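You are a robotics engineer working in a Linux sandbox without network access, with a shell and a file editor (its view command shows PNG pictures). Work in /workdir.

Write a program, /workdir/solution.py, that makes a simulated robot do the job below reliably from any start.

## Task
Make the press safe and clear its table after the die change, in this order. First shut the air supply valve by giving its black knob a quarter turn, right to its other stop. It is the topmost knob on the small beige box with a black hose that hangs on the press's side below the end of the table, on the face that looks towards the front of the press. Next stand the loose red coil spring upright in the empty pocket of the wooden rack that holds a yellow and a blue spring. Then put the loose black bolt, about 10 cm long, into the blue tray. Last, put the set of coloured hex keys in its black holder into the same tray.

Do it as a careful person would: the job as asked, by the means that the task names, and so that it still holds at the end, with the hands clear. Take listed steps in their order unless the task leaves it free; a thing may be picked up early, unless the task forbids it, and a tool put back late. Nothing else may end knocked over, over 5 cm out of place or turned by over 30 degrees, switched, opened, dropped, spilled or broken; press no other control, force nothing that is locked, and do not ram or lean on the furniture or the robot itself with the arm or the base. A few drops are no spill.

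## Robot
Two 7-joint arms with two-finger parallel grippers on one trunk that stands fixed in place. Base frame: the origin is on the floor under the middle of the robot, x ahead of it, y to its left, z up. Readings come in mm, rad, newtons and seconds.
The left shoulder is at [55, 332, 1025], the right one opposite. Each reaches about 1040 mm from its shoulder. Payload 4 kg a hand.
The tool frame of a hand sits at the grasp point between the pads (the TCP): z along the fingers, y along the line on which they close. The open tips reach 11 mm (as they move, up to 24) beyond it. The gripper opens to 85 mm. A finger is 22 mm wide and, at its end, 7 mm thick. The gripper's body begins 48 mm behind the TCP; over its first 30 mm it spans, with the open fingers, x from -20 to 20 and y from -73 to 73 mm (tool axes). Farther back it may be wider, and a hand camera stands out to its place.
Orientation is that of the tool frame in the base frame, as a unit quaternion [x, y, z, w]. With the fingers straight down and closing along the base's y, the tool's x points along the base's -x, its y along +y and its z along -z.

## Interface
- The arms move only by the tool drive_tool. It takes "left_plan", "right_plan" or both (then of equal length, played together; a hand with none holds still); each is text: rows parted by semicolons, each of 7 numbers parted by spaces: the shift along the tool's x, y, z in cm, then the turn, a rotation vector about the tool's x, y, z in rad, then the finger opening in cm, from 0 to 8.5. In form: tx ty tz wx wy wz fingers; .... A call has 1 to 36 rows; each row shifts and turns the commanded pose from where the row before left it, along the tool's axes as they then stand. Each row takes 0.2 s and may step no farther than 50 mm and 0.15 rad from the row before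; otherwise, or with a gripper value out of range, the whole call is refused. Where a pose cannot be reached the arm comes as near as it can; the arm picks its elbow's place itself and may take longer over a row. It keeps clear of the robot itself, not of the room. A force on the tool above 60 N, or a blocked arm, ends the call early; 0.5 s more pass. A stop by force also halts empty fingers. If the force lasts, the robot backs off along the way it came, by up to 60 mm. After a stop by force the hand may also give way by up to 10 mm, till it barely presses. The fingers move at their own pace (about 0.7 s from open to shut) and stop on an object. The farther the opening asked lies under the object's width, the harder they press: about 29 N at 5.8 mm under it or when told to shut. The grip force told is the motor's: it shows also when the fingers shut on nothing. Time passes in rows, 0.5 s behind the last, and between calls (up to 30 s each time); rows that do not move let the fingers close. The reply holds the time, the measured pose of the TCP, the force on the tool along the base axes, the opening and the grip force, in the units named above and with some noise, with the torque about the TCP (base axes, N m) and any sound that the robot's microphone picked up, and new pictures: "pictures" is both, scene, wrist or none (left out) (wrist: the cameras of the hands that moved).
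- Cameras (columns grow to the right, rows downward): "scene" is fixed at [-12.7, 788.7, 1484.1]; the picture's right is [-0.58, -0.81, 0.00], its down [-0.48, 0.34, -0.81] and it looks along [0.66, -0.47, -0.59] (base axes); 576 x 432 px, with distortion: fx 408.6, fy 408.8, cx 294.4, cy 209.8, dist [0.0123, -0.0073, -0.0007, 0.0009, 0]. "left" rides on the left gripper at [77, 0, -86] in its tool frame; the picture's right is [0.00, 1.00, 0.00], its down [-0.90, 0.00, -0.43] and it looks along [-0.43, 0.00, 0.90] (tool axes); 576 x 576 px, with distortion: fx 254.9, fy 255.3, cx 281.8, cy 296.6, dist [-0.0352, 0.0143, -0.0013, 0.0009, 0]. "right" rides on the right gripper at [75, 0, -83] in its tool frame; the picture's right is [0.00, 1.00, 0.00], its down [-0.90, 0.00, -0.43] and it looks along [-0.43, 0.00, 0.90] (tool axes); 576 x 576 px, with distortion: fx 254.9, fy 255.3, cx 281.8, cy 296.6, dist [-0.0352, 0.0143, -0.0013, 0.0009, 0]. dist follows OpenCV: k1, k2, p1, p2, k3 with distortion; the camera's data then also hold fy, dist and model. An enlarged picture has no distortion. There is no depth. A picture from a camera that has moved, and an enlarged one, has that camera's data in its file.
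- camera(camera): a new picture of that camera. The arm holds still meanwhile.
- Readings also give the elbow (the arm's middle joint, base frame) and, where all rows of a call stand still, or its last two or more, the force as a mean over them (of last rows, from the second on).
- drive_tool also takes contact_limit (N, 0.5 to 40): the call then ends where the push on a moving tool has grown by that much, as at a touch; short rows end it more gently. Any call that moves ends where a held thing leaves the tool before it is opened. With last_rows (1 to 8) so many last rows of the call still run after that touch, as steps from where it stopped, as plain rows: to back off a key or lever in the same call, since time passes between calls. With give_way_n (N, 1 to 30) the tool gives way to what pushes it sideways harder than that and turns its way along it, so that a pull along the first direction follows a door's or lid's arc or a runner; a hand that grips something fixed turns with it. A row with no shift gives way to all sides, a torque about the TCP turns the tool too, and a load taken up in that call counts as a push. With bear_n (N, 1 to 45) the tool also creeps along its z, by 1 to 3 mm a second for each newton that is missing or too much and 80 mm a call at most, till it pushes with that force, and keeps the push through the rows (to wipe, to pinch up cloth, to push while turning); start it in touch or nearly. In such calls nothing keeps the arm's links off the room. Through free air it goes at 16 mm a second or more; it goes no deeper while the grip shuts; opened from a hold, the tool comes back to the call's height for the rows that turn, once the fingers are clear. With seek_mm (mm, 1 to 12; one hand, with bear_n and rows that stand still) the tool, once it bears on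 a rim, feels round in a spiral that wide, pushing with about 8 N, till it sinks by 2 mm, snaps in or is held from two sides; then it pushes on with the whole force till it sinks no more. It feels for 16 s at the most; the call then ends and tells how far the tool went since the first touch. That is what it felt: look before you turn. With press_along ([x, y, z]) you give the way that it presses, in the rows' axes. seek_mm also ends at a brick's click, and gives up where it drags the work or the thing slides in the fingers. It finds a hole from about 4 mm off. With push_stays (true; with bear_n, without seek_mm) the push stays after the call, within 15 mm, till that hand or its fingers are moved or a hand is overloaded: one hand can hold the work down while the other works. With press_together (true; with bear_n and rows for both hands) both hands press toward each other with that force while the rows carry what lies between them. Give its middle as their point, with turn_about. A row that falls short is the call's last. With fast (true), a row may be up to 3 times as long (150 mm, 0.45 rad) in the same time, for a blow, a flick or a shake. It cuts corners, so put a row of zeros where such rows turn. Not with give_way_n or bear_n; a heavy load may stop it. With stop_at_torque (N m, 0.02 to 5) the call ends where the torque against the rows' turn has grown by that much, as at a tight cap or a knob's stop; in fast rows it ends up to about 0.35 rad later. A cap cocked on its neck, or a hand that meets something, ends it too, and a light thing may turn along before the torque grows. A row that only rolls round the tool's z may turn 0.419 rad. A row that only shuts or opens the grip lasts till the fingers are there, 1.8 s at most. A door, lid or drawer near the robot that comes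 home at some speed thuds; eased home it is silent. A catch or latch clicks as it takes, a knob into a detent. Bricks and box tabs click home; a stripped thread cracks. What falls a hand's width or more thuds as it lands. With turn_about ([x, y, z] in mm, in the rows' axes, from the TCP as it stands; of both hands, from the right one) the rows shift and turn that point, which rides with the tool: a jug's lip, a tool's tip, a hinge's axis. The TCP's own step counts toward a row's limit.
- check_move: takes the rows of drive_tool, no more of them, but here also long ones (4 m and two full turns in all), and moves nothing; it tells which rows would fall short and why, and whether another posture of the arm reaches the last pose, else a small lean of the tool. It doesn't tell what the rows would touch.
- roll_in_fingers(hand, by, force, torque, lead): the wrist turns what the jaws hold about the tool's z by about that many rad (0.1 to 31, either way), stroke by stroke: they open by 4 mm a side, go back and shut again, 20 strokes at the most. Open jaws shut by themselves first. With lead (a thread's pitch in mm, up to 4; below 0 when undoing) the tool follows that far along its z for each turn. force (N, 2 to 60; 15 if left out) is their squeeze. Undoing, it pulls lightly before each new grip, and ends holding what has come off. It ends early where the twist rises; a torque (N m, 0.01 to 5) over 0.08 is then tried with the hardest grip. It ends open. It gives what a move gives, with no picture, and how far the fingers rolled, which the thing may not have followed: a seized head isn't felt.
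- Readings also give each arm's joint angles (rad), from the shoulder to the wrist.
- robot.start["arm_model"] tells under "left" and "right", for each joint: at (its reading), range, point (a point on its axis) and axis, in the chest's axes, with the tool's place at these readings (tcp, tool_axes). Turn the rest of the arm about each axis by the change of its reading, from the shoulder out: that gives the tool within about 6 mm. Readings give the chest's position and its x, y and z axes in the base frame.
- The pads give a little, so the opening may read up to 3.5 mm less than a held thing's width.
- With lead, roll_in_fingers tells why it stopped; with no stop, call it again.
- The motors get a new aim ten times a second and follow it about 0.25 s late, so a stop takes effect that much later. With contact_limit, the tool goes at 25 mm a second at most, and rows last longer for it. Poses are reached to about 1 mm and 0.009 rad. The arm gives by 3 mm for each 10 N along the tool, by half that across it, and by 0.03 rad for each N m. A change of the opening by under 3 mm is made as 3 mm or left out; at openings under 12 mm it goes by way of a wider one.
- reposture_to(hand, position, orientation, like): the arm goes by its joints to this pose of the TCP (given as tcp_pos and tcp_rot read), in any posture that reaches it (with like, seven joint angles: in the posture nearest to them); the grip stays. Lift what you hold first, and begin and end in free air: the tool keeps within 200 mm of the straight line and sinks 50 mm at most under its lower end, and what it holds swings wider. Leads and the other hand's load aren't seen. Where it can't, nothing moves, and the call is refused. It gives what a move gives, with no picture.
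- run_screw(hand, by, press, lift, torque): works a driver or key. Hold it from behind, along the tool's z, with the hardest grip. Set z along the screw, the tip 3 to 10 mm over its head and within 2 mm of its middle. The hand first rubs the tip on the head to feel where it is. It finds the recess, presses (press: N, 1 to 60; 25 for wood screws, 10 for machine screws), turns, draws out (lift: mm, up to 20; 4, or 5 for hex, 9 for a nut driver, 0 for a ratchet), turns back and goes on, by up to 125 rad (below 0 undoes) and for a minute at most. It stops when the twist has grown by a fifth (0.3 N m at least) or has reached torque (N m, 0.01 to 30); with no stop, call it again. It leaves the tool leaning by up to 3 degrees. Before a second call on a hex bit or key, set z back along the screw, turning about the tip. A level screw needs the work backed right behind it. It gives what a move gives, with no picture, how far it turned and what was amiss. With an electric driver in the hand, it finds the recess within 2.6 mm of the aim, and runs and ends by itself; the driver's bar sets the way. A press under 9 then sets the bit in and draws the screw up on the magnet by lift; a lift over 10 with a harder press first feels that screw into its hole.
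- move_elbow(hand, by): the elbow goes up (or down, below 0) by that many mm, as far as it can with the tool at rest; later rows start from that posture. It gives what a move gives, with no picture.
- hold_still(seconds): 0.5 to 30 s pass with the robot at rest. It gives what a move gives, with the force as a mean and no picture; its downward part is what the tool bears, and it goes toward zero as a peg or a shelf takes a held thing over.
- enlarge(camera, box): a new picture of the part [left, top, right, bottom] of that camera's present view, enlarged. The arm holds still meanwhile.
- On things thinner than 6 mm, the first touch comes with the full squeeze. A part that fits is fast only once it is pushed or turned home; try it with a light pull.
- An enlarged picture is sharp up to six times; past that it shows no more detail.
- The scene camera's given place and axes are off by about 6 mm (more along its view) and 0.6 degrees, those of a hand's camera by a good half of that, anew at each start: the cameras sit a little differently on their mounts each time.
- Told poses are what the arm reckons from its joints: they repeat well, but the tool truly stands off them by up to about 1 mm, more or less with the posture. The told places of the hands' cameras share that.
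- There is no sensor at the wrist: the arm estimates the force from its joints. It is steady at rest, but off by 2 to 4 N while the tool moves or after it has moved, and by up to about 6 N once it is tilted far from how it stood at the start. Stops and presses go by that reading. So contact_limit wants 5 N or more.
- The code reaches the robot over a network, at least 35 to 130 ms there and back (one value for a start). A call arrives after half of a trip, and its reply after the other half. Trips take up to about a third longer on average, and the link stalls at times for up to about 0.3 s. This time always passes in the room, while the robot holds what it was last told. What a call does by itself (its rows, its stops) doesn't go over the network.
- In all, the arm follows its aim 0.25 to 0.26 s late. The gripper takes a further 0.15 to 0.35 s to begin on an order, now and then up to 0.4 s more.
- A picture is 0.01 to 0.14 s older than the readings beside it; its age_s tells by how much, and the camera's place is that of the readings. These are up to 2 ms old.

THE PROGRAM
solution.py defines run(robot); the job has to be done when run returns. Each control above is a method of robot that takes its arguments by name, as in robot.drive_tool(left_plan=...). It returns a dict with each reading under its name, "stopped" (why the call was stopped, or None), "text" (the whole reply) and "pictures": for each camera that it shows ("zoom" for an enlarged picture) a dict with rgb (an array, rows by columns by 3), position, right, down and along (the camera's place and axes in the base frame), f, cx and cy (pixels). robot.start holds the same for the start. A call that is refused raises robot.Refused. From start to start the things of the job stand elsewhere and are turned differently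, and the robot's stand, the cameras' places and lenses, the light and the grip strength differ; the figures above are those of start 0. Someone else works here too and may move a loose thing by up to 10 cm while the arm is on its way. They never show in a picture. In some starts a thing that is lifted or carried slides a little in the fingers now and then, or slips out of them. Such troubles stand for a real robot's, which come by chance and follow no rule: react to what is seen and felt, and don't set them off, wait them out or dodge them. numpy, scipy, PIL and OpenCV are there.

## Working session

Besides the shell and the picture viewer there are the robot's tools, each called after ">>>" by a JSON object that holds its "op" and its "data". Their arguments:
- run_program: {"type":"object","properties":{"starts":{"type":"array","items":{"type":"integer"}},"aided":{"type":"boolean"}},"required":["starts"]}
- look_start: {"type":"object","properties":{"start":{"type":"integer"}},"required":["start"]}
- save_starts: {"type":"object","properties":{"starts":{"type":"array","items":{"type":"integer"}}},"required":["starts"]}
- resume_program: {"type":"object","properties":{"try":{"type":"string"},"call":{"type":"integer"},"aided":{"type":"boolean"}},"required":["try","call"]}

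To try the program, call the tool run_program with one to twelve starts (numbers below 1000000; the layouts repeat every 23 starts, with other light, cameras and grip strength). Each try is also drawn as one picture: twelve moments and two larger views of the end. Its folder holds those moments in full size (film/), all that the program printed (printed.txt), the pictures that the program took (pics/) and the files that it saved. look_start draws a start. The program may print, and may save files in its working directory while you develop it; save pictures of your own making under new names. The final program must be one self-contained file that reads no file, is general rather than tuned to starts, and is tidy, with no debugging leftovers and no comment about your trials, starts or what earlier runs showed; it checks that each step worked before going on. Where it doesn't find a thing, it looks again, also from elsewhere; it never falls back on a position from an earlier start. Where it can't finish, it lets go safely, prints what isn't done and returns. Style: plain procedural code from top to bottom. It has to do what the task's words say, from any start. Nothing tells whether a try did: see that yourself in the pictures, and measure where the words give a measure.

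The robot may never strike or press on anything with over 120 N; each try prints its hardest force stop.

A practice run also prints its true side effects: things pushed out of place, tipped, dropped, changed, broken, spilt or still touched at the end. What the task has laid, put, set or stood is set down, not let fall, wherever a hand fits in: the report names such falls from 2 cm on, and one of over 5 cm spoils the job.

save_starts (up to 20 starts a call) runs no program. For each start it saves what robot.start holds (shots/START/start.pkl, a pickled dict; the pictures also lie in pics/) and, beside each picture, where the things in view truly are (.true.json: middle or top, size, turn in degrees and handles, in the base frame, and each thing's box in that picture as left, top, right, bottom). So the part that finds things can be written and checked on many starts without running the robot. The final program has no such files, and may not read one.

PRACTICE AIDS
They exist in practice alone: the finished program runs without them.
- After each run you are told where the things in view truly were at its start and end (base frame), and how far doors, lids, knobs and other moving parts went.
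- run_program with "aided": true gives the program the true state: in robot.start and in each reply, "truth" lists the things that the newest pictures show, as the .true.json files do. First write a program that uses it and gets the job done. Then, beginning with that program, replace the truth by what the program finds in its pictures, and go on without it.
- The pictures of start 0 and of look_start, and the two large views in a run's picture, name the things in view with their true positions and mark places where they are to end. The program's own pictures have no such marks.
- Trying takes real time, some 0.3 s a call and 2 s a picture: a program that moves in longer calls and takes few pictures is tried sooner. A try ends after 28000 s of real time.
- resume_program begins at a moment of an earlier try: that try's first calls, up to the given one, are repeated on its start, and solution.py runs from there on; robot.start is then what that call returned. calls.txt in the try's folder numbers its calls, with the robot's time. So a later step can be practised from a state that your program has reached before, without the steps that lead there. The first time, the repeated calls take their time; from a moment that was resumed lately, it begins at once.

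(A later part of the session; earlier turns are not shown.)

View /workdir/dev/m0.png

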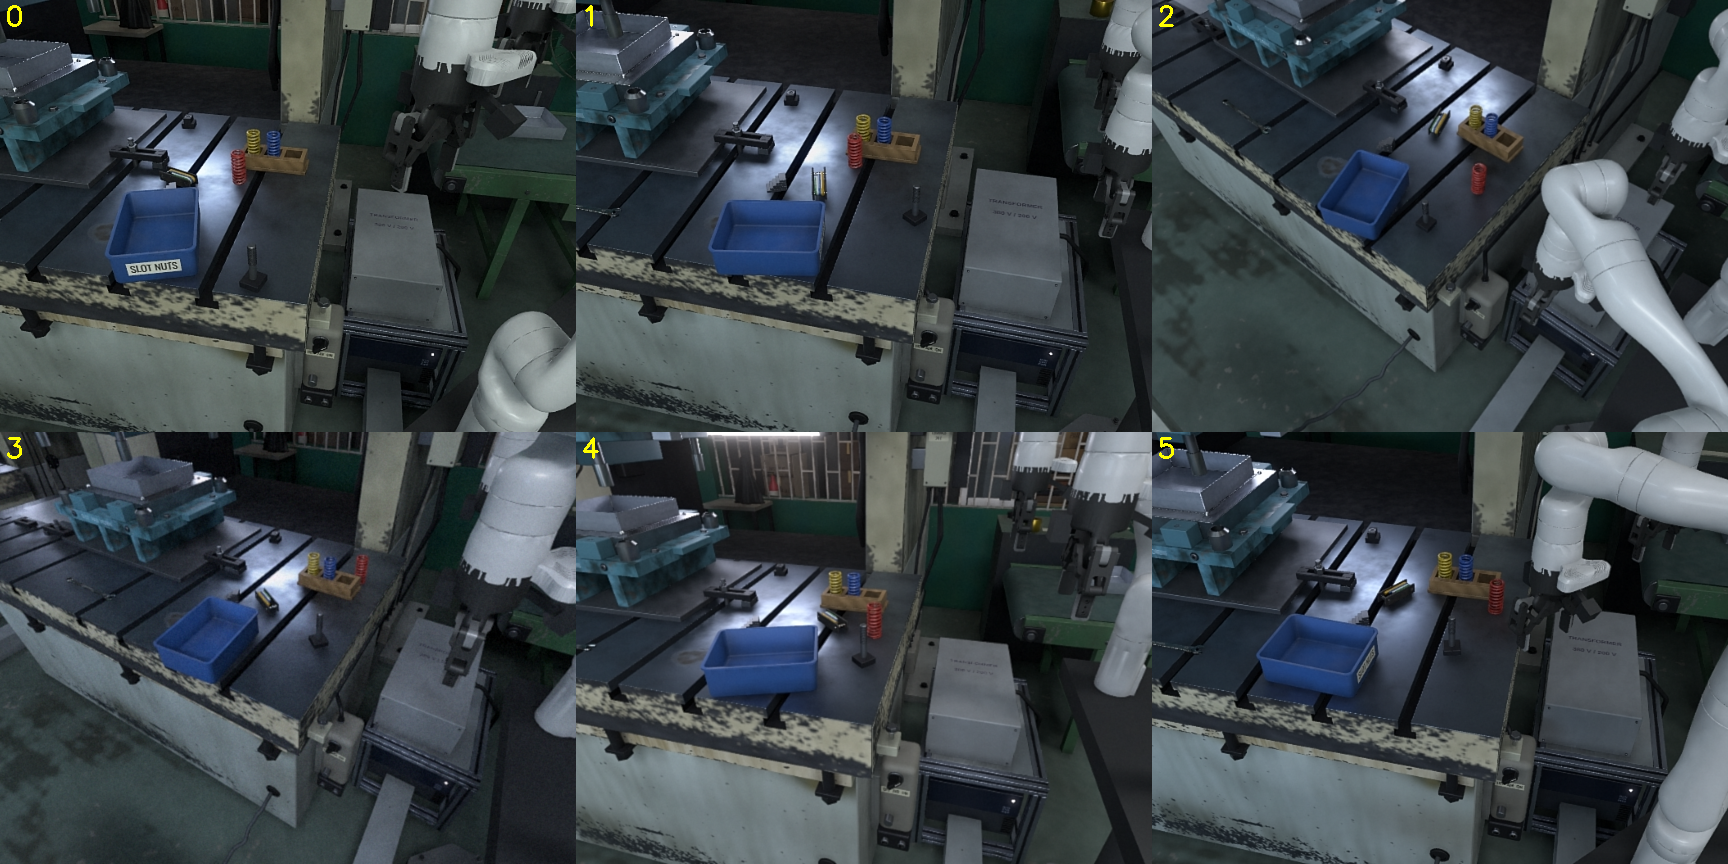

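View /workdir/dev/m1.png

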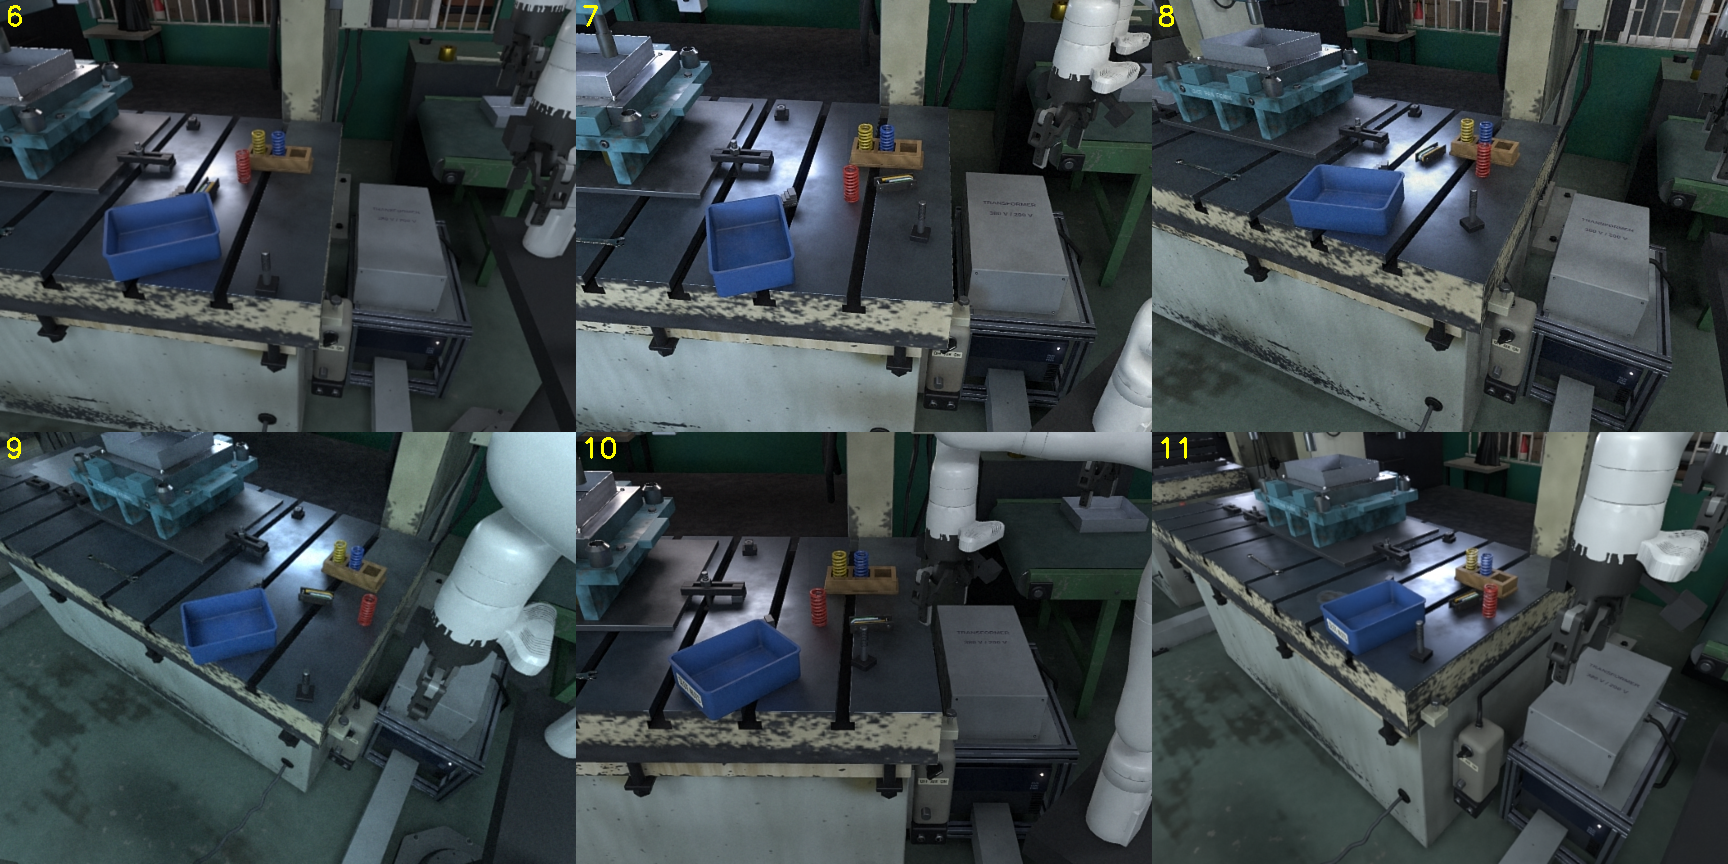

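View /workdir/dev/m2.png

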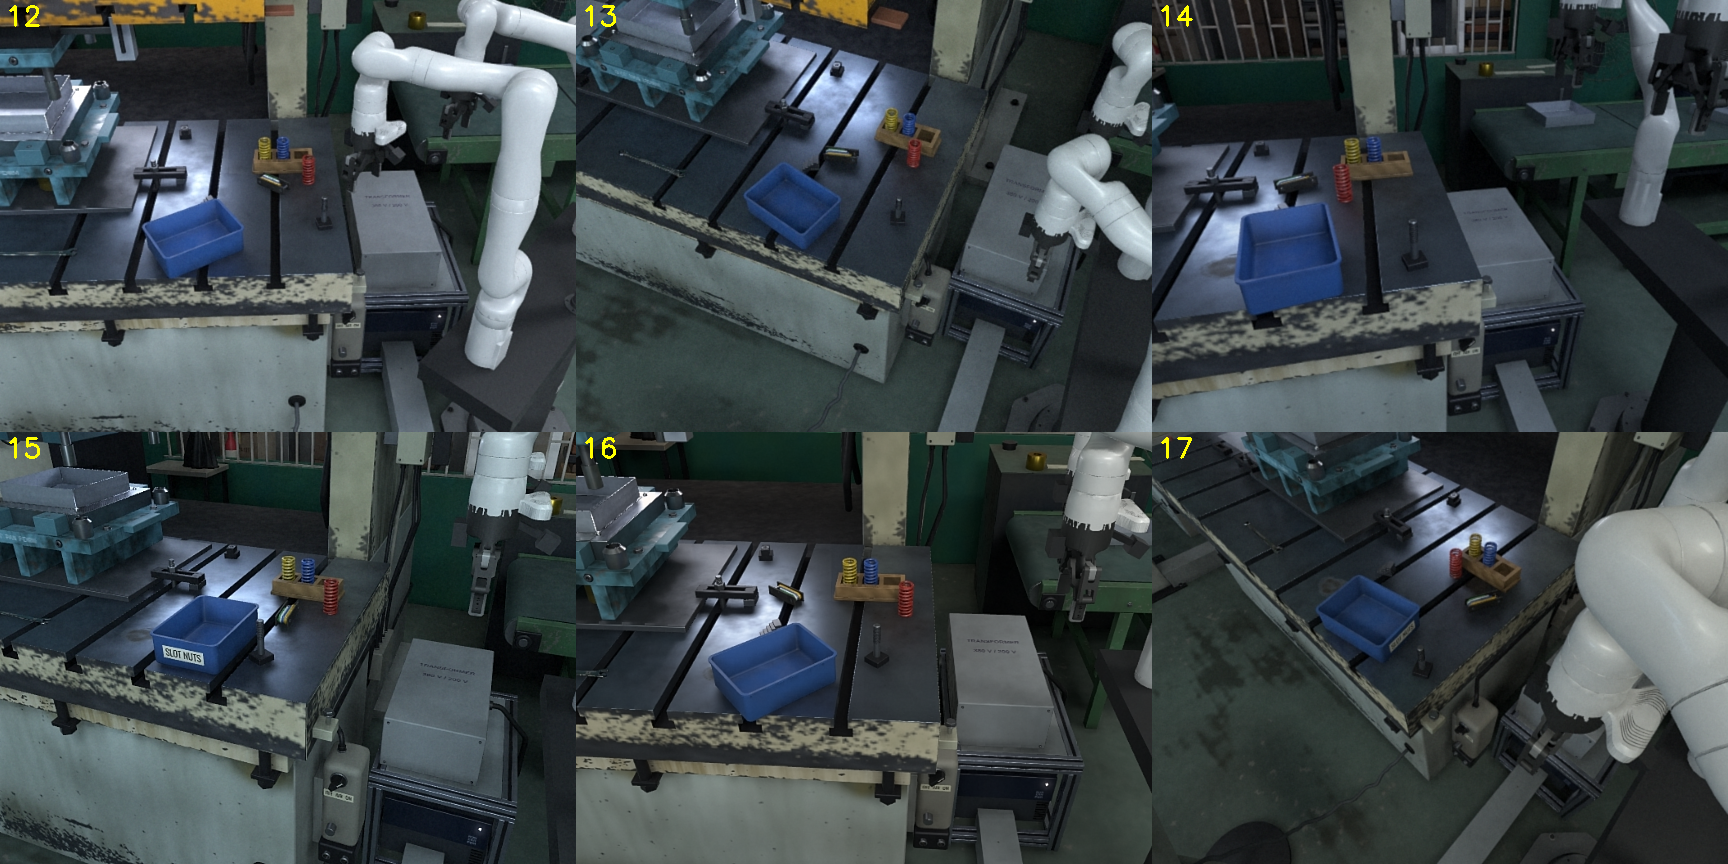

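View /workdir/dev/m3.png

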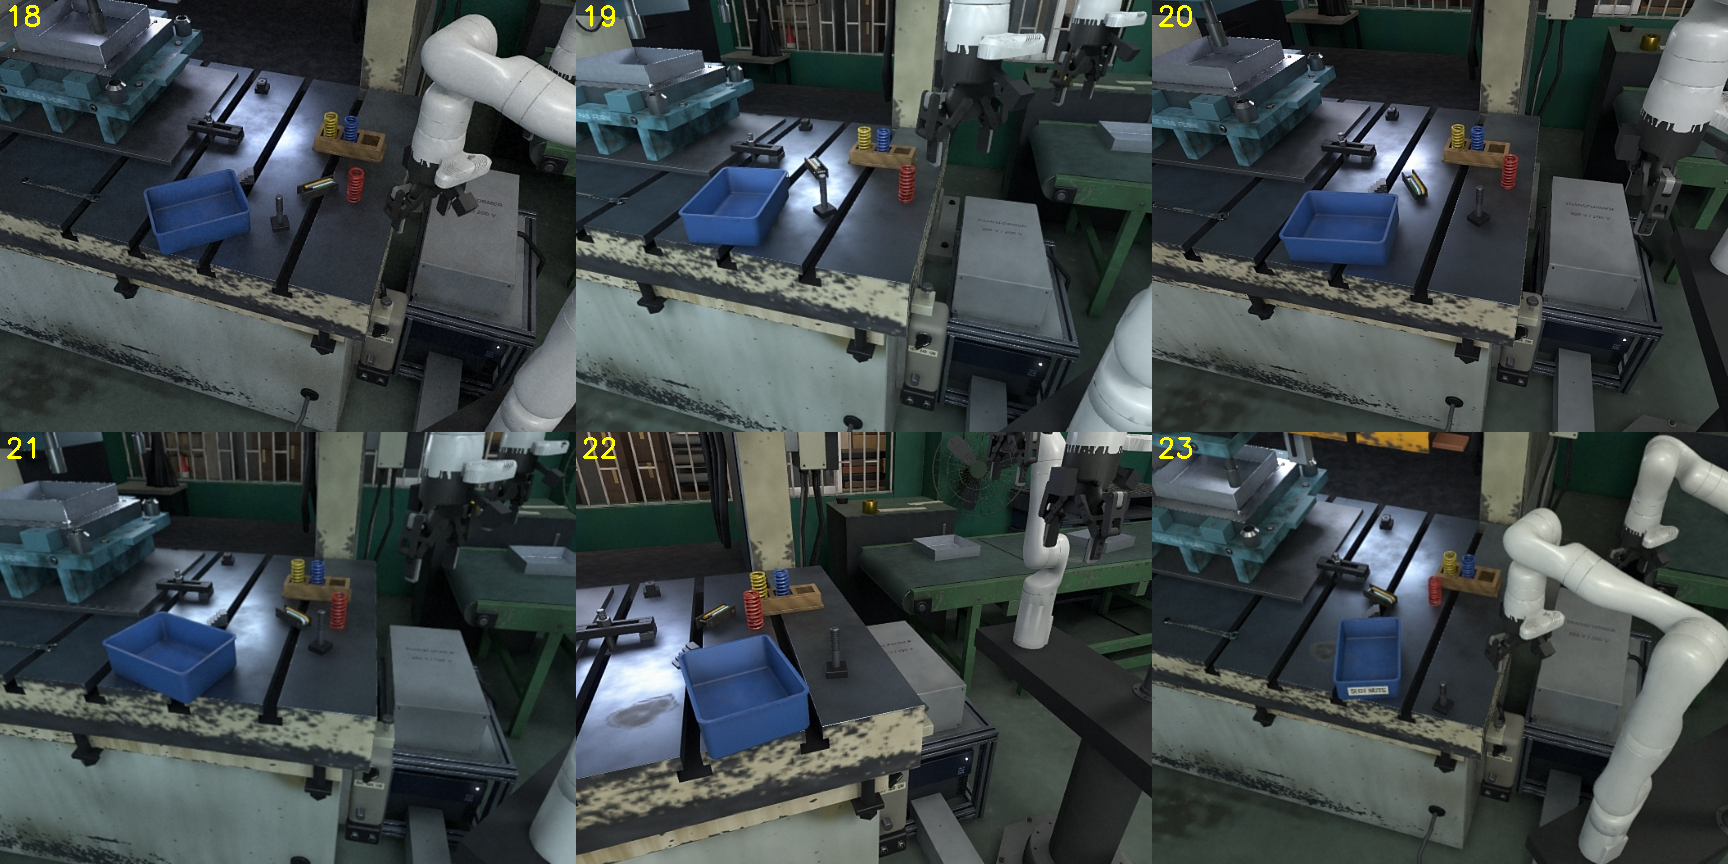

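```bash
cd /workdir; cat > solution.py <<'E'
import numpy as np
def run(robot):
    s=robot.start
    print(s.keys())
    T={t['name']:t for t in s['truth']} if isinstance(s['truth'],list) else s['truth']
    print(s['truth'])
    cam=s['pictures']['scene']
    for n,t in T.items():
        p=np.array(t.get('centre',t.get('top')))-cam['position']
        u=cam['cx']+cam['f']*p@cam['right']/(p@cam['along']); v=cam['cy']+cam['f']*p@cam['down']/(p@cam['along'])
        h=60 if n in('parts tray','air supply valve') else 40
        r=robot.enlarge(camera='scene',box=[int(u-h),int(v-h),int(u+h),int(v+h)])
        z=r['pictures']['zoom']
        print(n,{k:(v.shape if k=='rgb' else v) for k,v in z.items()})
    print(r['text'])
E
```

```text
(no output)
```

>>> {"op": "run_program", "data": {"starts": [8], "aided": true}}

```text
start 8: the program ran to its end; ended at 1 s after 6 calls; force stops 0; side effects: none; picture: runs/003_start8/film.png
truly, at the start (base frame, mm): air supply valve middle [626.0, -37.0, 533.0], turned to 45.0 degrees (shut -45.0, open 45.0); die spring middle [790.0, -248.0, 945.0], turned -91.0 degrees; free spring pocket top [765.0, -360.0, 911.0], turned 90.0 degrees; short slot bolt middle [734.0, -12.0, 950.0], turned 54.0 degrees; parts tray middle [1015.0, 49.0, 937.0], turned 103.0 degrees; hex key set middle [965.0, -285.0, 914.0], turned -104.0 degrees
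truly, at the end (base frame, mm): air supply valve middle [626.0, -37.0, 533.0], turned to 45.0 degrees (shut -45.0, open 45.0); die spring middle [790.0, -248.0, 945.0], turned -91.0 degrees; free spring pocket top [765.0, -360.0, 911.0], turned 90.0 degrees; short slot bolt middle [734.0, -12.0, 950.0], turned 54.0 degrees; parts tray middle [1015.0, 49.0, 937.0], turned 103.0 degrees; hex key set middle [965.0, -285.0, 914.0], turned -104.0 degrees
truly, parts that move: air supply valve turns from -45 (shut) to 45 (open) degrees: 45 at the start, 45 to 45 on the way, 45 at the end
0], 'handles': [[626.0, -26.0, 533.0]], 'moves': 'turns', 'axis': [0.0, -1.0, 0.0], 'pivot': [626.0, -50.0, 533.0], 'now': 45.0, 'shut_open': [-45.0, 45.0]}, {'name': 'die spring', 'centre': [790.0, -248.0, 945.0], 'size': [39.0, 39.0, 90.0], 'yaw': -91.0, 'tilt': 0, 'foot_top_z': [900.0, 990.0]}, {'name': 'free spring pocket', 'top': [765.0, -360.0, 911.0], 'size': [44.0, 44.0], 'yaw': 90.0}, {'name': 'short slot bolt', 'centre': [734.0, -12.0, 950.0], 'size': [42.0, 42.0, 100.0], 'yaw': 54.0, 'tilt': 0, 'foot_top_z': [900.0, 1000.0]}, {'name': 'parts tray', 'centre': [1015.0, 49.0, 937.0], 'size': [160.0, 220.0, 75.0], 'yaw': 103.0, 'tilt': 0, 'foot_top_z': [900.0, 975.0]}, {'name': 'hex key set', 'centre': [965.0, -285.0, 914.0], 'size': [105.0, 36.0, 28.0], 'yaw': -104.0, 'tilt': 0, 'foot_top_z': [900.0, 928.0]}]
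air supply valve {'position': array([ 510. ,  661.7, 1433.9]), 'right': array([-0.9179, -0.3968,  0.    ]), 'down': array([-0.2235,  0.5171, -0.8262]), 'along': array([ 0.3278, -0.7584, -0.5634]), 'f': 1409.5, 'cx': 68.4, 'cy': -247.5, 'age_s': 0.114, 'rgb': (435, 576, 3)}
die spring {'position': array([ 510. ,  661.7, 1433.9]), 'right': array([-0.9179, -0.3968,  0.    ]), 'down': array([-0.2235,  0.5171, -0.8262]), 'along': array([ 0.3278, -0.7584, -0.5634]), 'f': 2111.4, 'cx': 83.7, 'cy': 477.3, 'age_s': 0.09, 'rgb': (435, 576, 3)}
free spring pocket {'position': array([ 510. ,  661.7, 1433.9]), 'right': array([-0.9179, -0.3968,  0.    ]), 'down': array([-0.2235,  0.5171, -0.8262]), 'along': array([ 0.3278, -0.7584, -0.5634]), 'f': 2113.6, 'cx': -25.5, 'cy': 499.3, 'age_s': 0.067, 'rgb': (435, 576, 3)}
short slot bolt {'position': array([ 510. ,  661.7, 1433.9]), 'right': array([-0.9179, -0.3968,  0.    ]), 'down': array([-0.2235,  0.5171, -0.8262]), 'along': array([ 0.3278, -0.7584, -0.5634]), 'f': 2109.3, 'cx': 138.1, 'cy': 216.4, 'age_s': 0.12, 'rgb': (435, 576, 3)}
parts tray {'position': array([ 510. ,  661.7, 1433.9]), 'right': array([-0.9179, -0.3968,  0.    ]), 'down': array([-0.2235,  0.5171, -0.8262]), 'along': array([ 0.3278, -0.7584, -0.5634]), 'f': 1407.6, 'cx': 630.4, 'cy': 249.4, 'age_s': 0.106, 'rgb': (435, 576, 3)}
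hex key set {'position': array([ 510. ,  661.7, 1433.9]), 'right': array([-0.9179, -0.3968,  0.    ]), 'down': array([-0.2235,  0.5171, -0.8262]), 'along': array([ 0.3278, -0.7584, -0.5634]), 'f': 2113.6, 'cx': 366.5, 'cy': 515.7, 'age_s': 0.103, 'rgb': (435, 576, 3)}
5.45 times; it has an f, cx and cy of its own
```

```bash
cd /workdir; ls -R runs/003_start8; cat runs/003_start8/calls.txt; cat > dev/tile.py <<'E'
import sys,cv2,numpy as np
# usage: tile.py out ncols scale files...
out,nc,sc=sys.argv[1],int(sys.argv[2]),float(sys.argv[3])
ims=[]
for f in sys.argv[4:]:
    im=cv2.imread(f); im=cv2.resize(im,None,fx=sc,fy=sc,interpolation=cv2.INTER_AREA if sc<1 else cv2.INTER_CUBIC)
    cv2.putText(im,'/'.join(f.split('/')[-3::2])[:-4],(4,14),0,0.45,(0,255,255),1); ims.append(im)
H=max(i.shape[0] for i in ims);W=max(i.shape[1] for i in ims)
nr=(len(ims)+nc-1)//nc
M=np.zeros((nr*H,nc*W,3),np.uint8)
for k,i in enumerate(ims): M[k//nc*H:k//nc*H+i.shape[0],k%nc*W:k%nc*W+i.shape[1]]=i
cv2.imwrite(out,M)
E
python3 dev/tile.py dev/t.png 3 1 runs/003_start8/pics/*zoom*.png
```

```text
runs/003_start8:
calls.txt
film
film.png
pics
printed.txt
solution.py

runs/003_start8/film:
00_0s.png
01_0s.png
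02_0s.png
03_0s.png
04_0s.png
05_0s.png
06_1s.png
07_1s.png
08_1s.png
09_1s.png
10_1s.png
11_1s.png

runs/003_start8/pics:
000_left.json
000_left.png
000_right.json
000_right.png
000_scene.json
000_scene.png
001_zoom.json
001_zoom.png
002_zoom.json
002_zoom.png
003_zoom.json
003_zoom.png
004_zoom.json
004_zoom.png
005_zoom.json
005_zoom.png
006_zoom.json
006_zoom.png
1 0.1 s enlarge
2 0.2 s enlarge
3 0.3 s enlarge
4 0.5 s enlarge
5 0.6 s enlarge
6 0.7 s enlarge
```

View /workdir/dev/t.png

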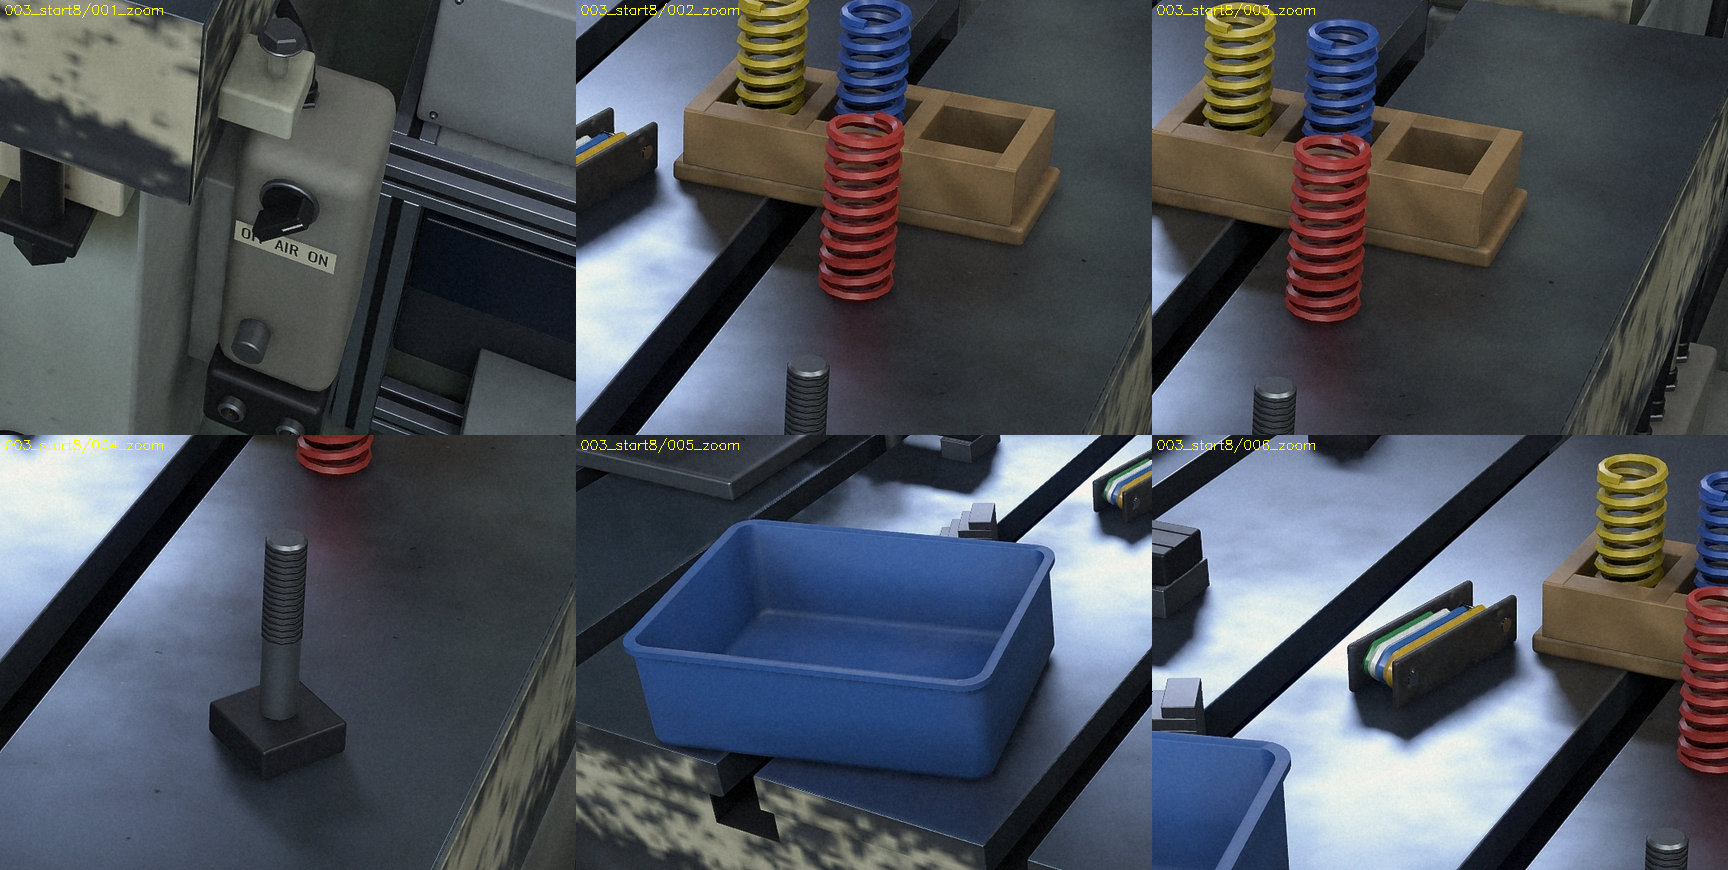

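View /workdir/runs/003_start8/film.png

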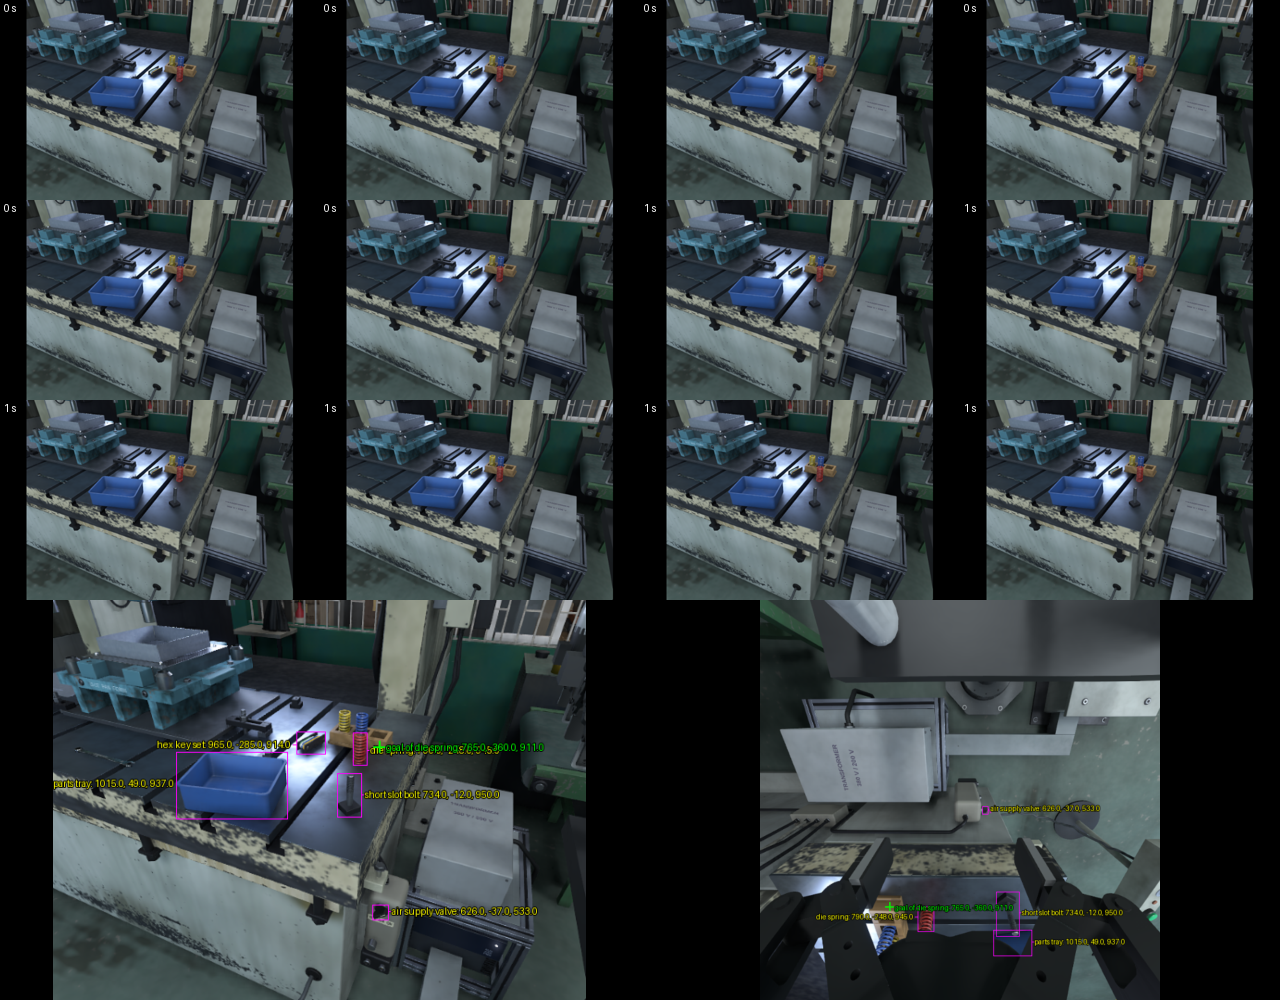

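```bash
cd /workdir; cat > dev/common.py <<'E'
import pickle,json,numpy as np,cv2
def load(s):
    d=pickle.load(open(f'/workdir/shots/{s}/start.pkl','rb'))
    T={}
    for c in ['scene','left','right']:
        for t in json.load(open(f'/workdir/shots/{s}/pics/000_{c}.true.json'))['things']: T.setdefault(t['name'],t)
    return d,T
def press_frame(T):
    pk=T['free spring pocket']; a=np.radians(pk['yaw']-90)
    R=np.array([[np.cos(a),-np.sin(a),0],[np.sin(a),np.cos(a),0],[0,0,1]])
    o=np.array(pk['top'])-R@np.array([138.6,-310,911])
    return R,o
def proj(c,P):
    d=np.asarray(P,float)-np.asarray(c['position'])
    z=d@np.asarray(c['along']); x=d@np.asarray(c['right'])/z; y=d@np.asarray(c['down'])/z
    if 'dist' in c:
        k1,k2,p1,p2,k3=c['dist']; r=x*x+y*y; g=1+k1*r+k2*r*r+k3*r**3
        x,y=x*g+2*p1*x*y+p2*(r+2*x*x),y*g+p1*(r+2*y*y)+2*p2*x*y
    return np.stack([c['cx']+c['f']*x,c['cy']+c.get('fy',c['f'])*y],-1)
def ray(c,uv):
    uv=np.asarray(uv,float).reshape(-1,1,2)
    K=np.array([[c['f'],0,c['cx']],[0,c.get('fy',c['f']),c['cy']],[0,0,1]])
    n=cv2.undistortPoints(uv,K,np.array(c.get('dist',np.zeros(5)),float)).reshape(-1,2)
    return n[:,:1]*np.asarray(c['right'])+n[:,1:]*np.asarray(c['down'])+np.asarray(c['along'])
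def loadpic(f):
    c=json.load(open(f[:-4]+'.json')); c={k:(np.array(v) if isinstance(v,list) else v) for k,v in c.items()}
    c['rgb']=cv2.imread(f)[:,:,::-1].copy(); return c
def warp(c,P):
    uv=proj(c,P).astype(np.float32)
    return cv2.remap(c['rgb'],uv[...,0],uv[...,1],cv2.INTER_LINEAR)
E
cat > dev/ortho.py <<'E'
from common import *
xs=np.arange(-200,900,1.0); ys=np.arange(-800,400,1.0)
X,Y=np.meshgrid(xs,ys[::-1])
ims=[]
for s in range(40):
    d,T=load(s); R,o=press_frame(T)
    P=np.stack([X,Y,900+0*X],-1)@R.T+o
    ims.append(warp(d['pictures']['scene'],P))
M=np.median(ims,0).astype(np.uint8)
M=np.clip(255*(M/255.)**0.7,0,255).astype(np.uint8)[:,:,::-1].copy()
def px(x,y): return int(x+200),int(399-y)
for x in range(-200,900,100):
    for y in range(-800,400,100): cv2.drawMarker(M,px(x,y),(0,255,255),0,6)
    cv2.putText(M,str(x),px(x,380),0,0.4,(0,255,255))
for y in range(-800,400,100): cv2.putText(M,str(y),px(-195,y),0,0.4,(0,255,255))
col={'die spring':(0,0,255),'short slot bolt':(255,255,255),'parts tray':(255,100,0),'hex key set':(0,255,0)}
st=set()
for s in range(23):
    d,T=load(s); R,o=press_frame(T)
    b=(-o)@R; st.add((int(round(b[0])),int(round(b[1])),int(round(np.degrees(np.arctan2(R[1,0],R[0,0]))))))
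    for n,c in col.items():
        p=(np.array(T[n]['centre'])-o)@R
        cv2.circle(M,px(*p[:2]),4,c,-1); cv2.putText(M,str(s),px(p[0]+5,p[1]),0,0.35,c)
print(st)
cv2.imwrite('/workdir/dev/t.png',M)
E
cd dev; python3 ortho.py
```

```text
{(-626, 50, 0), (-575, 150, 0), (-626, 100, 0), (-626, 150, 0), (-625, 150, 0), (-676, 100, 0), (-576, 100, 0), (-576, 150, 45), (-576, 100, 45)}
```

View /workdir/dev/t.png

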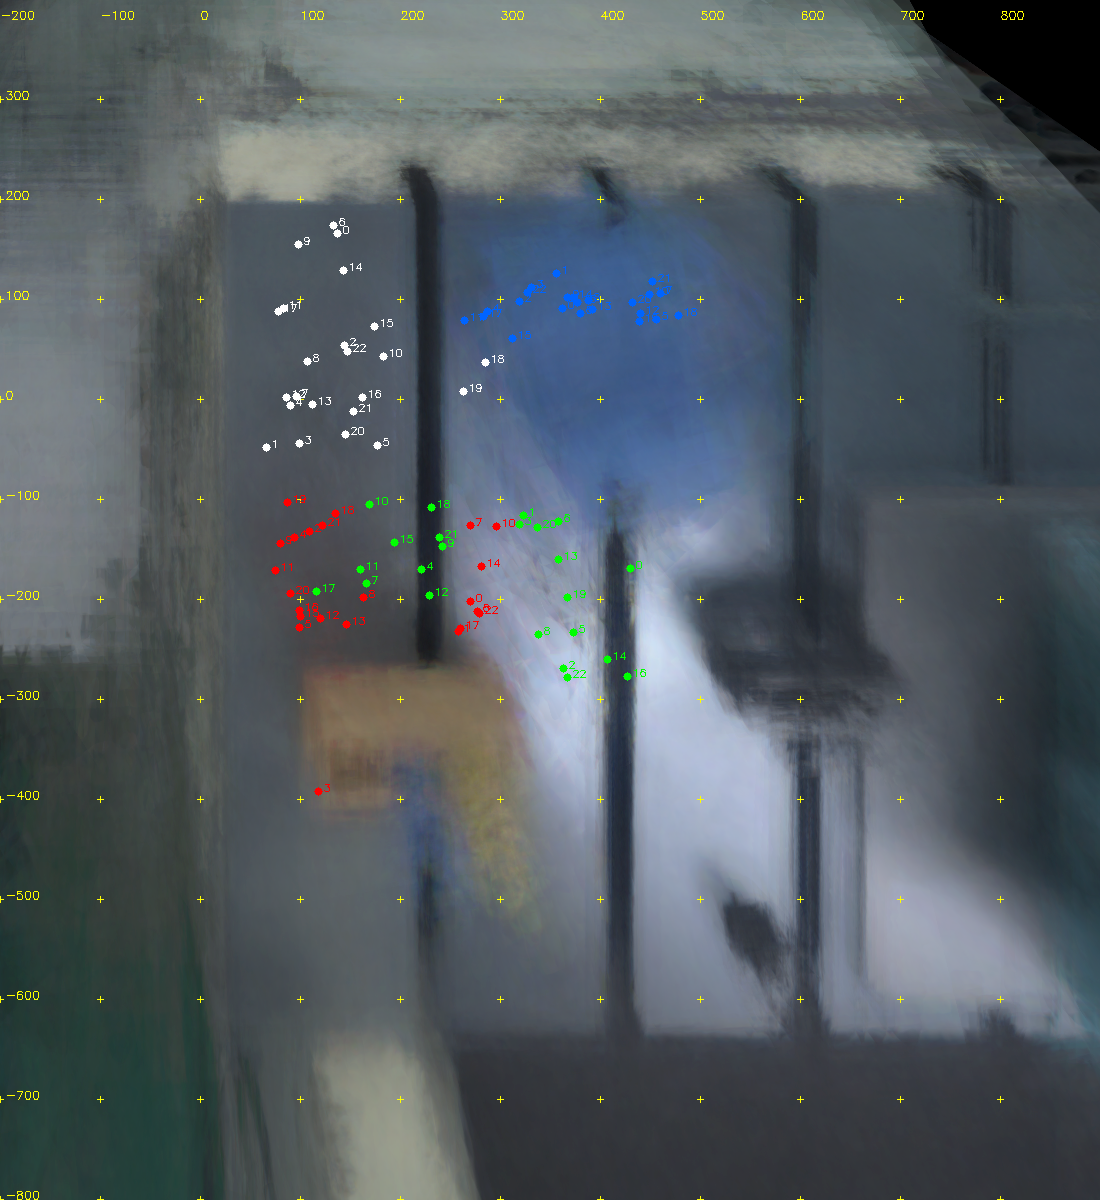

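```bash
cd /workdir; cat > dev/kin.py <<'E'
import numpy as np
from scipy.spatial.transform import Rotation as Rot
def rotm(a,t):
    a=np.asarray(a,float); a=a/np.linalg.norm(a)
    K=np.array([[0,-a[2],a[1]],[a[2],0,-a[0]],[-a[1],a[0],0]])
    return np.eye(3)+np.sin(t)*K+(1-np.cos(t))*K@K
def fk(m,q,chest=np.array([0,0,1024.8])):
    R=np.eye(3);t=np.array(chest,float);pts=[];ax=[]
    for p,a,q0,qq in zip(m['point'],m['axis'],m['at'],q):
        p=np.array(p);pts.append(R@p+t);ax.append(R@a)
        Q=rotm(a,qq-q0); t=t+R@(p-Q@p); R=R@Q
    return R@m['tcp']+t,R@np.array(m['tool_axes']).T,np.array(pts),np.array(ax)
E
cd dev; python3 -c "
from common import *;from kin import *
np.set_printoptions(precision=2,suppress=True)
for s in [0,1,5]:
  d,T=load(s)
  for h in ['left','right']:
    m=d['arm_model'][h]
    p,R,pts,ax=fk(m,np.zeros(7),d['chest position']); print(s,h,p,R.round(3).tolist());print(pts.tolist() if 0 else pts.round(1).tolist(),ax.round(3).tolist())
for s in range(23):
  d,T=load(s); print(s,d['left_joint angles'],d['right_joint angles'],d['left_tcp_rot'],d['right_tcp_rot'])
"; cd ..; python3 dev/tile.py dev/t.png 3 1 shots/{1,9,11}/pics/000_left.png shots/{1,9,11}/pics/000_right.png
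```

```text
0 left [  59.82  328.65 2069.4 ] [[-1.0, -0.0, 0.0], [0.0, -1.0, 0.0], [0.0, 0.0, 1.0]]
[[59.8, 330.0, 896.4], [59.8, 335.4, 1024.8], [59.8, 341.7, 1235.2], [59.8, 335.3, 1445.5], [59.8, 329.0, 1654.0], [59.8, 328.8, 1759.9], [59.8, 328.7, 1927.4]] [[0.0, 0.0, -1.0], [0.0, 1.0, 0.0], [-0.0, -0.0, 1.0], [0.0, 1.0, -0.0], [0.0, 0.0, 1.0], [0.0, 1.0, -0.0], [0.0, 0.0, 1.0]]
0 right [  59.85 -328.54 2069.44] [[-1.0, -0.0, 0.0], [0.0, -1.0, 0.0], [0.0, 0.0, 1.0]]
[[59.8, -330.0, 896.4], [59.9, -335.4, 1024.8], [59.8, -341.7, 1235.2], [59.8, -335.3, 1445.5], [59.9, -329.0, 1654.0], [59.9, -328.8, 1759.9], [59.9, -328.6, 1927.3]] [[0.0, 0.0, 1.0], [0.0, 1.0, 0.0], [-0.0, -0.0, -1.0], [-0.0, 1.0, -0.0], [-0.0, -0.0, -1.0], [-0.0, 1.0, -0.0], [-0.0, -0.0, -1.0]]
1 left [  60.02  328.87 2069.36] [[-1.0, 0.0, -0.0], [-0.0, -1.0, -0.0], [-0.0, -0.0, 1.0]]
[[60.1, 330.2, 896.3], [60.2, 335.6, 1024.7], [60.1, 341.9, 1235.1], [60.0, 335.6, 1445.4], [60.1, 329.2, 1653.9], [60.0, 329.0, 1759.9], [60.0, 328.9, 1927.4]] [[0.0, 0.0, -1.0], [-0.0, 1.0, 0.0], [-0.0, 0.0, 1.0], [-0.0, 1.0, 0.0], [0.0, -0.0, 1.0], [-0.0, 1.0, 0.0], [-0.0, -0.0, 1.0]]
1 right [  59.8  -328.49 2069.29] [[-1.0, -0.0, -0.0], [0.0, -1.0, -0.0], [-0.0, -0.0, 1.0]]
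[[60.1, -329.8, 896.3], [60.1, -335.2, 1024.7], [60.1, -341.6, 1235.1], [60.1, -335.2, 1445.4], [60.0, -328.8, 1653.8], [59.9, -328.7, 1759.8], [59.9, -328.5, 1927.3]] [[0.0, 0.0, 1.0], [-0.0, 1.0, 0.0], [0.0, -0.0, -1.0], [0.0, 1.0, 0.0], [0.0, -0.0, -1.0], [0.0, 1.0, 0.0], [0.0, 0.0, -1.0]]
5 left [  60.13  328.82 2069.47] [[-1.0, -0.0, -0.0], [0.0, -1.0, 0.0], [-0.0, 0.0, 1.0]]
[[60.1, 330.2, 896.4], [60.1, 335.6, 1024.8], [60.1, 342.0, 1235.2], [60.1, 335.6, 1445.6], [60.1, 329.2, 1654.0], [60.1, 329.0, 1760.0], [60.1, 328.8, 1927.5]] [[0.0, 0.0, -1.0], [0.0, 1.0, 0.0], [0.0, 0.0, 1.0], [0.0, 1.0, -0.0], [-0.0, 0.0, 1.0], [0.0, 1.0, -0.0], [-0.0, 0.0, 1.0]]
5 right [  60.05 -328.53 2069.4 ] [[-1.0, 0.0, -0.0], [-0.0, -1.0, 0.0], [-0.0, 0.0, 1.0]]
[[60.1, -329.8, 896.4], [60.1, -335.2, 1024.8], [60.1, -341.5, 1235.2], [60.1, -335.2, 1445.6], [60.1, -328.8, 1654.0], [60.1, -328.6, 1759.9], [60.1, -328.5, 1927.3]] [[0.0, 0.0, 1.0], [-0.0, 1.0, 0.0], [0.0, 0.0, -1.0], [-0.0, 1.0, 0.0], [0.0, 0.0, -1.0], [-0.0, 1.0, -0.0], [0.0, -0.0, -1.0]]
0 [-1.145, -0.271, -0.553, 1.456, -0.15, 1.915, -2.583] [0.826, 0.433, 0.049, 0.675, -0.023, 2.033, 2.349] [0.0, 1.0, 0.0, 0.0] [0.001, 1.0, 0.0, 0.0]
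1 [0.564, 0.115, -0.051, 1.351, 0.005, 1.676, 2.525] [0.525, 0.033, -0.009, 1.37, 0.0, 1.738, 2.609] [-0.002, 1.0, 0.0, 0.0] [0.0, 1.0, 0.0, 0.0]
2 [0.613, 0.188, -0.07, 1.265, 0.012, 1.689, 2.463] [1.724, -0.187, 1.014, 1.286, 0.173, 1.95, 2.485] [0.0, 1.0, 0.0, 0.0] [0.002, 1.0, -0.001, 0.001]
3 [0.726, 0.237, 0.026, 1.199, -0.005, 1.705, 2.44] [-0.813, 0.325, -1.489, 1.382, 0.326, 1.723, 2.522] [-0.001, 1.0, 0.001, 0.0] [-0.001, 1.0, 0.0, 0.0]
4 [0.569, 0.154, -0.086, 1.307, 0.012, 1.682, 2.491] [-0.463, 0.237, -1.03, 1.319, 0.204, 1.695, 2.613] [0.001, 1.0, 0.001, -0.001] [0.0, 1.0, 0.0, 0.0]
5 [-0.258, -0.005, -0.005, 1.48, 0.0, 1.667, -2.89] [0.702, 0.604, -0.073, 0.632, 0.045, 1.908, 2.395] [0.0, 1.0, 0.0, 0.0] [0.0, 1.0, 0.0, 0.0]
6 [0.698, 0.183, 0.042, 1.269, -0.007, 1.689, 2.485] [0.517, 0.042, -0.002, 1.211, 0.0, 1.887, 2.623] [0.001, 1.0, 0.0, 0.0] [0.0, 1.0, 0.0, 0.0]
7 [-1.702, -0.325, -1.063, 1.288, -0.311, 1.997, -2.611] [0.686, 0.548, -0.017, 0.728, 0.01, 1.866, 2.445] [0.001, 1.0, 0.0, 0.0] [0.0, 1.0, 0.0, 0.0]
8 [0.515, 0.192, -0.185, 1.154, 0.037, 1.799, 2.454] [0.209, 0.049, -0.353, 1.428, 0.019, 1.665, 2.581] [0.001, 1.0, 0.0, 0.0] [0.0, 1.0, 0.0, 0.002]
9 [0.572, 0.454, -0.065, 0.792, 0.03, 1.895, 2.522] [-0.74, 0.286, -1.367, 1.367, 0.283, 1.71, 2.564] [0.001, 1.0, -0.001, 0.0] [0.001, 1.0, 0.0, 0.0]
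10 [-0.115, 0.117, 0.442, 1.358, -0.051, 1.677, -2.592] [0.833, 0.44, 0.038, 0.684, -0.017, 2.016, 2.335] [0.001, 1.0, 0.0, 0.0] [0.001, 1.0, 0.0, 0.001]
11 [0.606, 0.182, -0.07, 1.272, 0.012, 1.688, 2.468] [0.71, -0.026, 0.23, 1.311, 0.005, 1.855, 2.663] [0.0, 1.0, 0.0, 0.0] [0.0, 1.0, 0.0, 0.0]
12 [0.099, 0.098, 0.424, 1.377, -0.04, 1.676, -2.824] [0.92, 0.504, 0.016, 0.801, -0.009, 1.836, 2.234] [0.0, 1.0, 0.0, 0.0] [0.0, 1.0, 0.001, 0.0]
13 [0.597, 0.187, -0.07, 1.127, 0.014, 1.829, 2.48] [1.869, -0.197, 1.121, 1.307, 0.19, 1.915, 2.449] [-0.001, 1.0, 0.0, 0.0] [0.001, 1.0, 0.0, 0.0]
14 [0.67, 0.206, 0.005, 1.114, -0.002, 1.822, 2.477] [-0.782, 0.33, -1.494, 1.288, 0.339, 1.813, 2.517] [0.001, 1.0, 0.0, 0.0] [0.001, 1.0, 0.001, -0.001]
15 [0.686, 0.194, 0.016, 1.255, -0.003, 1.691, 2.471] [1.897, -0.391, 1.213, 1.52, 0.372, 1.751, 2.503] [0.0, 1.0, 0.0, 0.0] [0.0, 1.0, 0.0, 0.001]
16 [0.592, 0.456, -0.028, 0.799, 0.012, 1.888, 2.527] [-0.998, 0.288, -1.58, 1.429, 0.291, 1.71, 2.601] [0.0, 1.0, 0.0, 0.0] [0.0, 1.0, 0.0, 0.0]
17 [0.623, 0.166, -0.031, 1.29, 0.005, 1.684, 2.489] [-0.529, 0.222, -1.066, 1.339, 0.195, 1.691, 2.639] [0.001, 1.0, 0.0, 0.0] [0.0, 1.0, 0.0, 0.0]
18 [-0.272, -0.031, 0.054, 1.395, 0.002, 1.778, -2.815] [0.686, 0.548, -0.017, 0.728, 0.01, 1.866, 2.445] [0.0, 1.0, 0.0, 0.0] [-0.001, 1.0, 0.0, 0.001]
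19 [-0.269, -0.019, 0.009, 1.494, 0.0, 1.667, -2.866] [0.703, 0.565, -0.003, 0.696, 0.003, 1.88, 2.438] [-0.001, 1.0, 0.0, -0.001] [-0.001, 1.0, 0.0, 0.001]
20 [0.552, 0.468, -0.155, 0.871, 0.07, 1.81, 2.47] [1.496, -0.166, 0.86, 1.412, 0.129, 1.836, 2.532] [0.001, 1.0, 0.0, -0.001] [0.001, 1.0, 0.0, 0.0]
21 [-0.243, -0.003, 0.005, 1.478, 0.0, 1.667, -2.894] [0.763, 0.67, -0.007, 0.506, 0.003, 1.965, 2.374] [0.0, 1.0, 0.0, 0.0] [0.001, 1.0, 0.0, 0.0]
22 [0.686, 0.234, -0.026, 1.203, 0.007, 1.703, 2.431] [1.401, -0.223, 0.737, 1.388, 0.161, 1.915, 2.522] [0.0, 1.0, 0.0, 0.001] [-0.001, 1.0, 0.001, 0.002]
```

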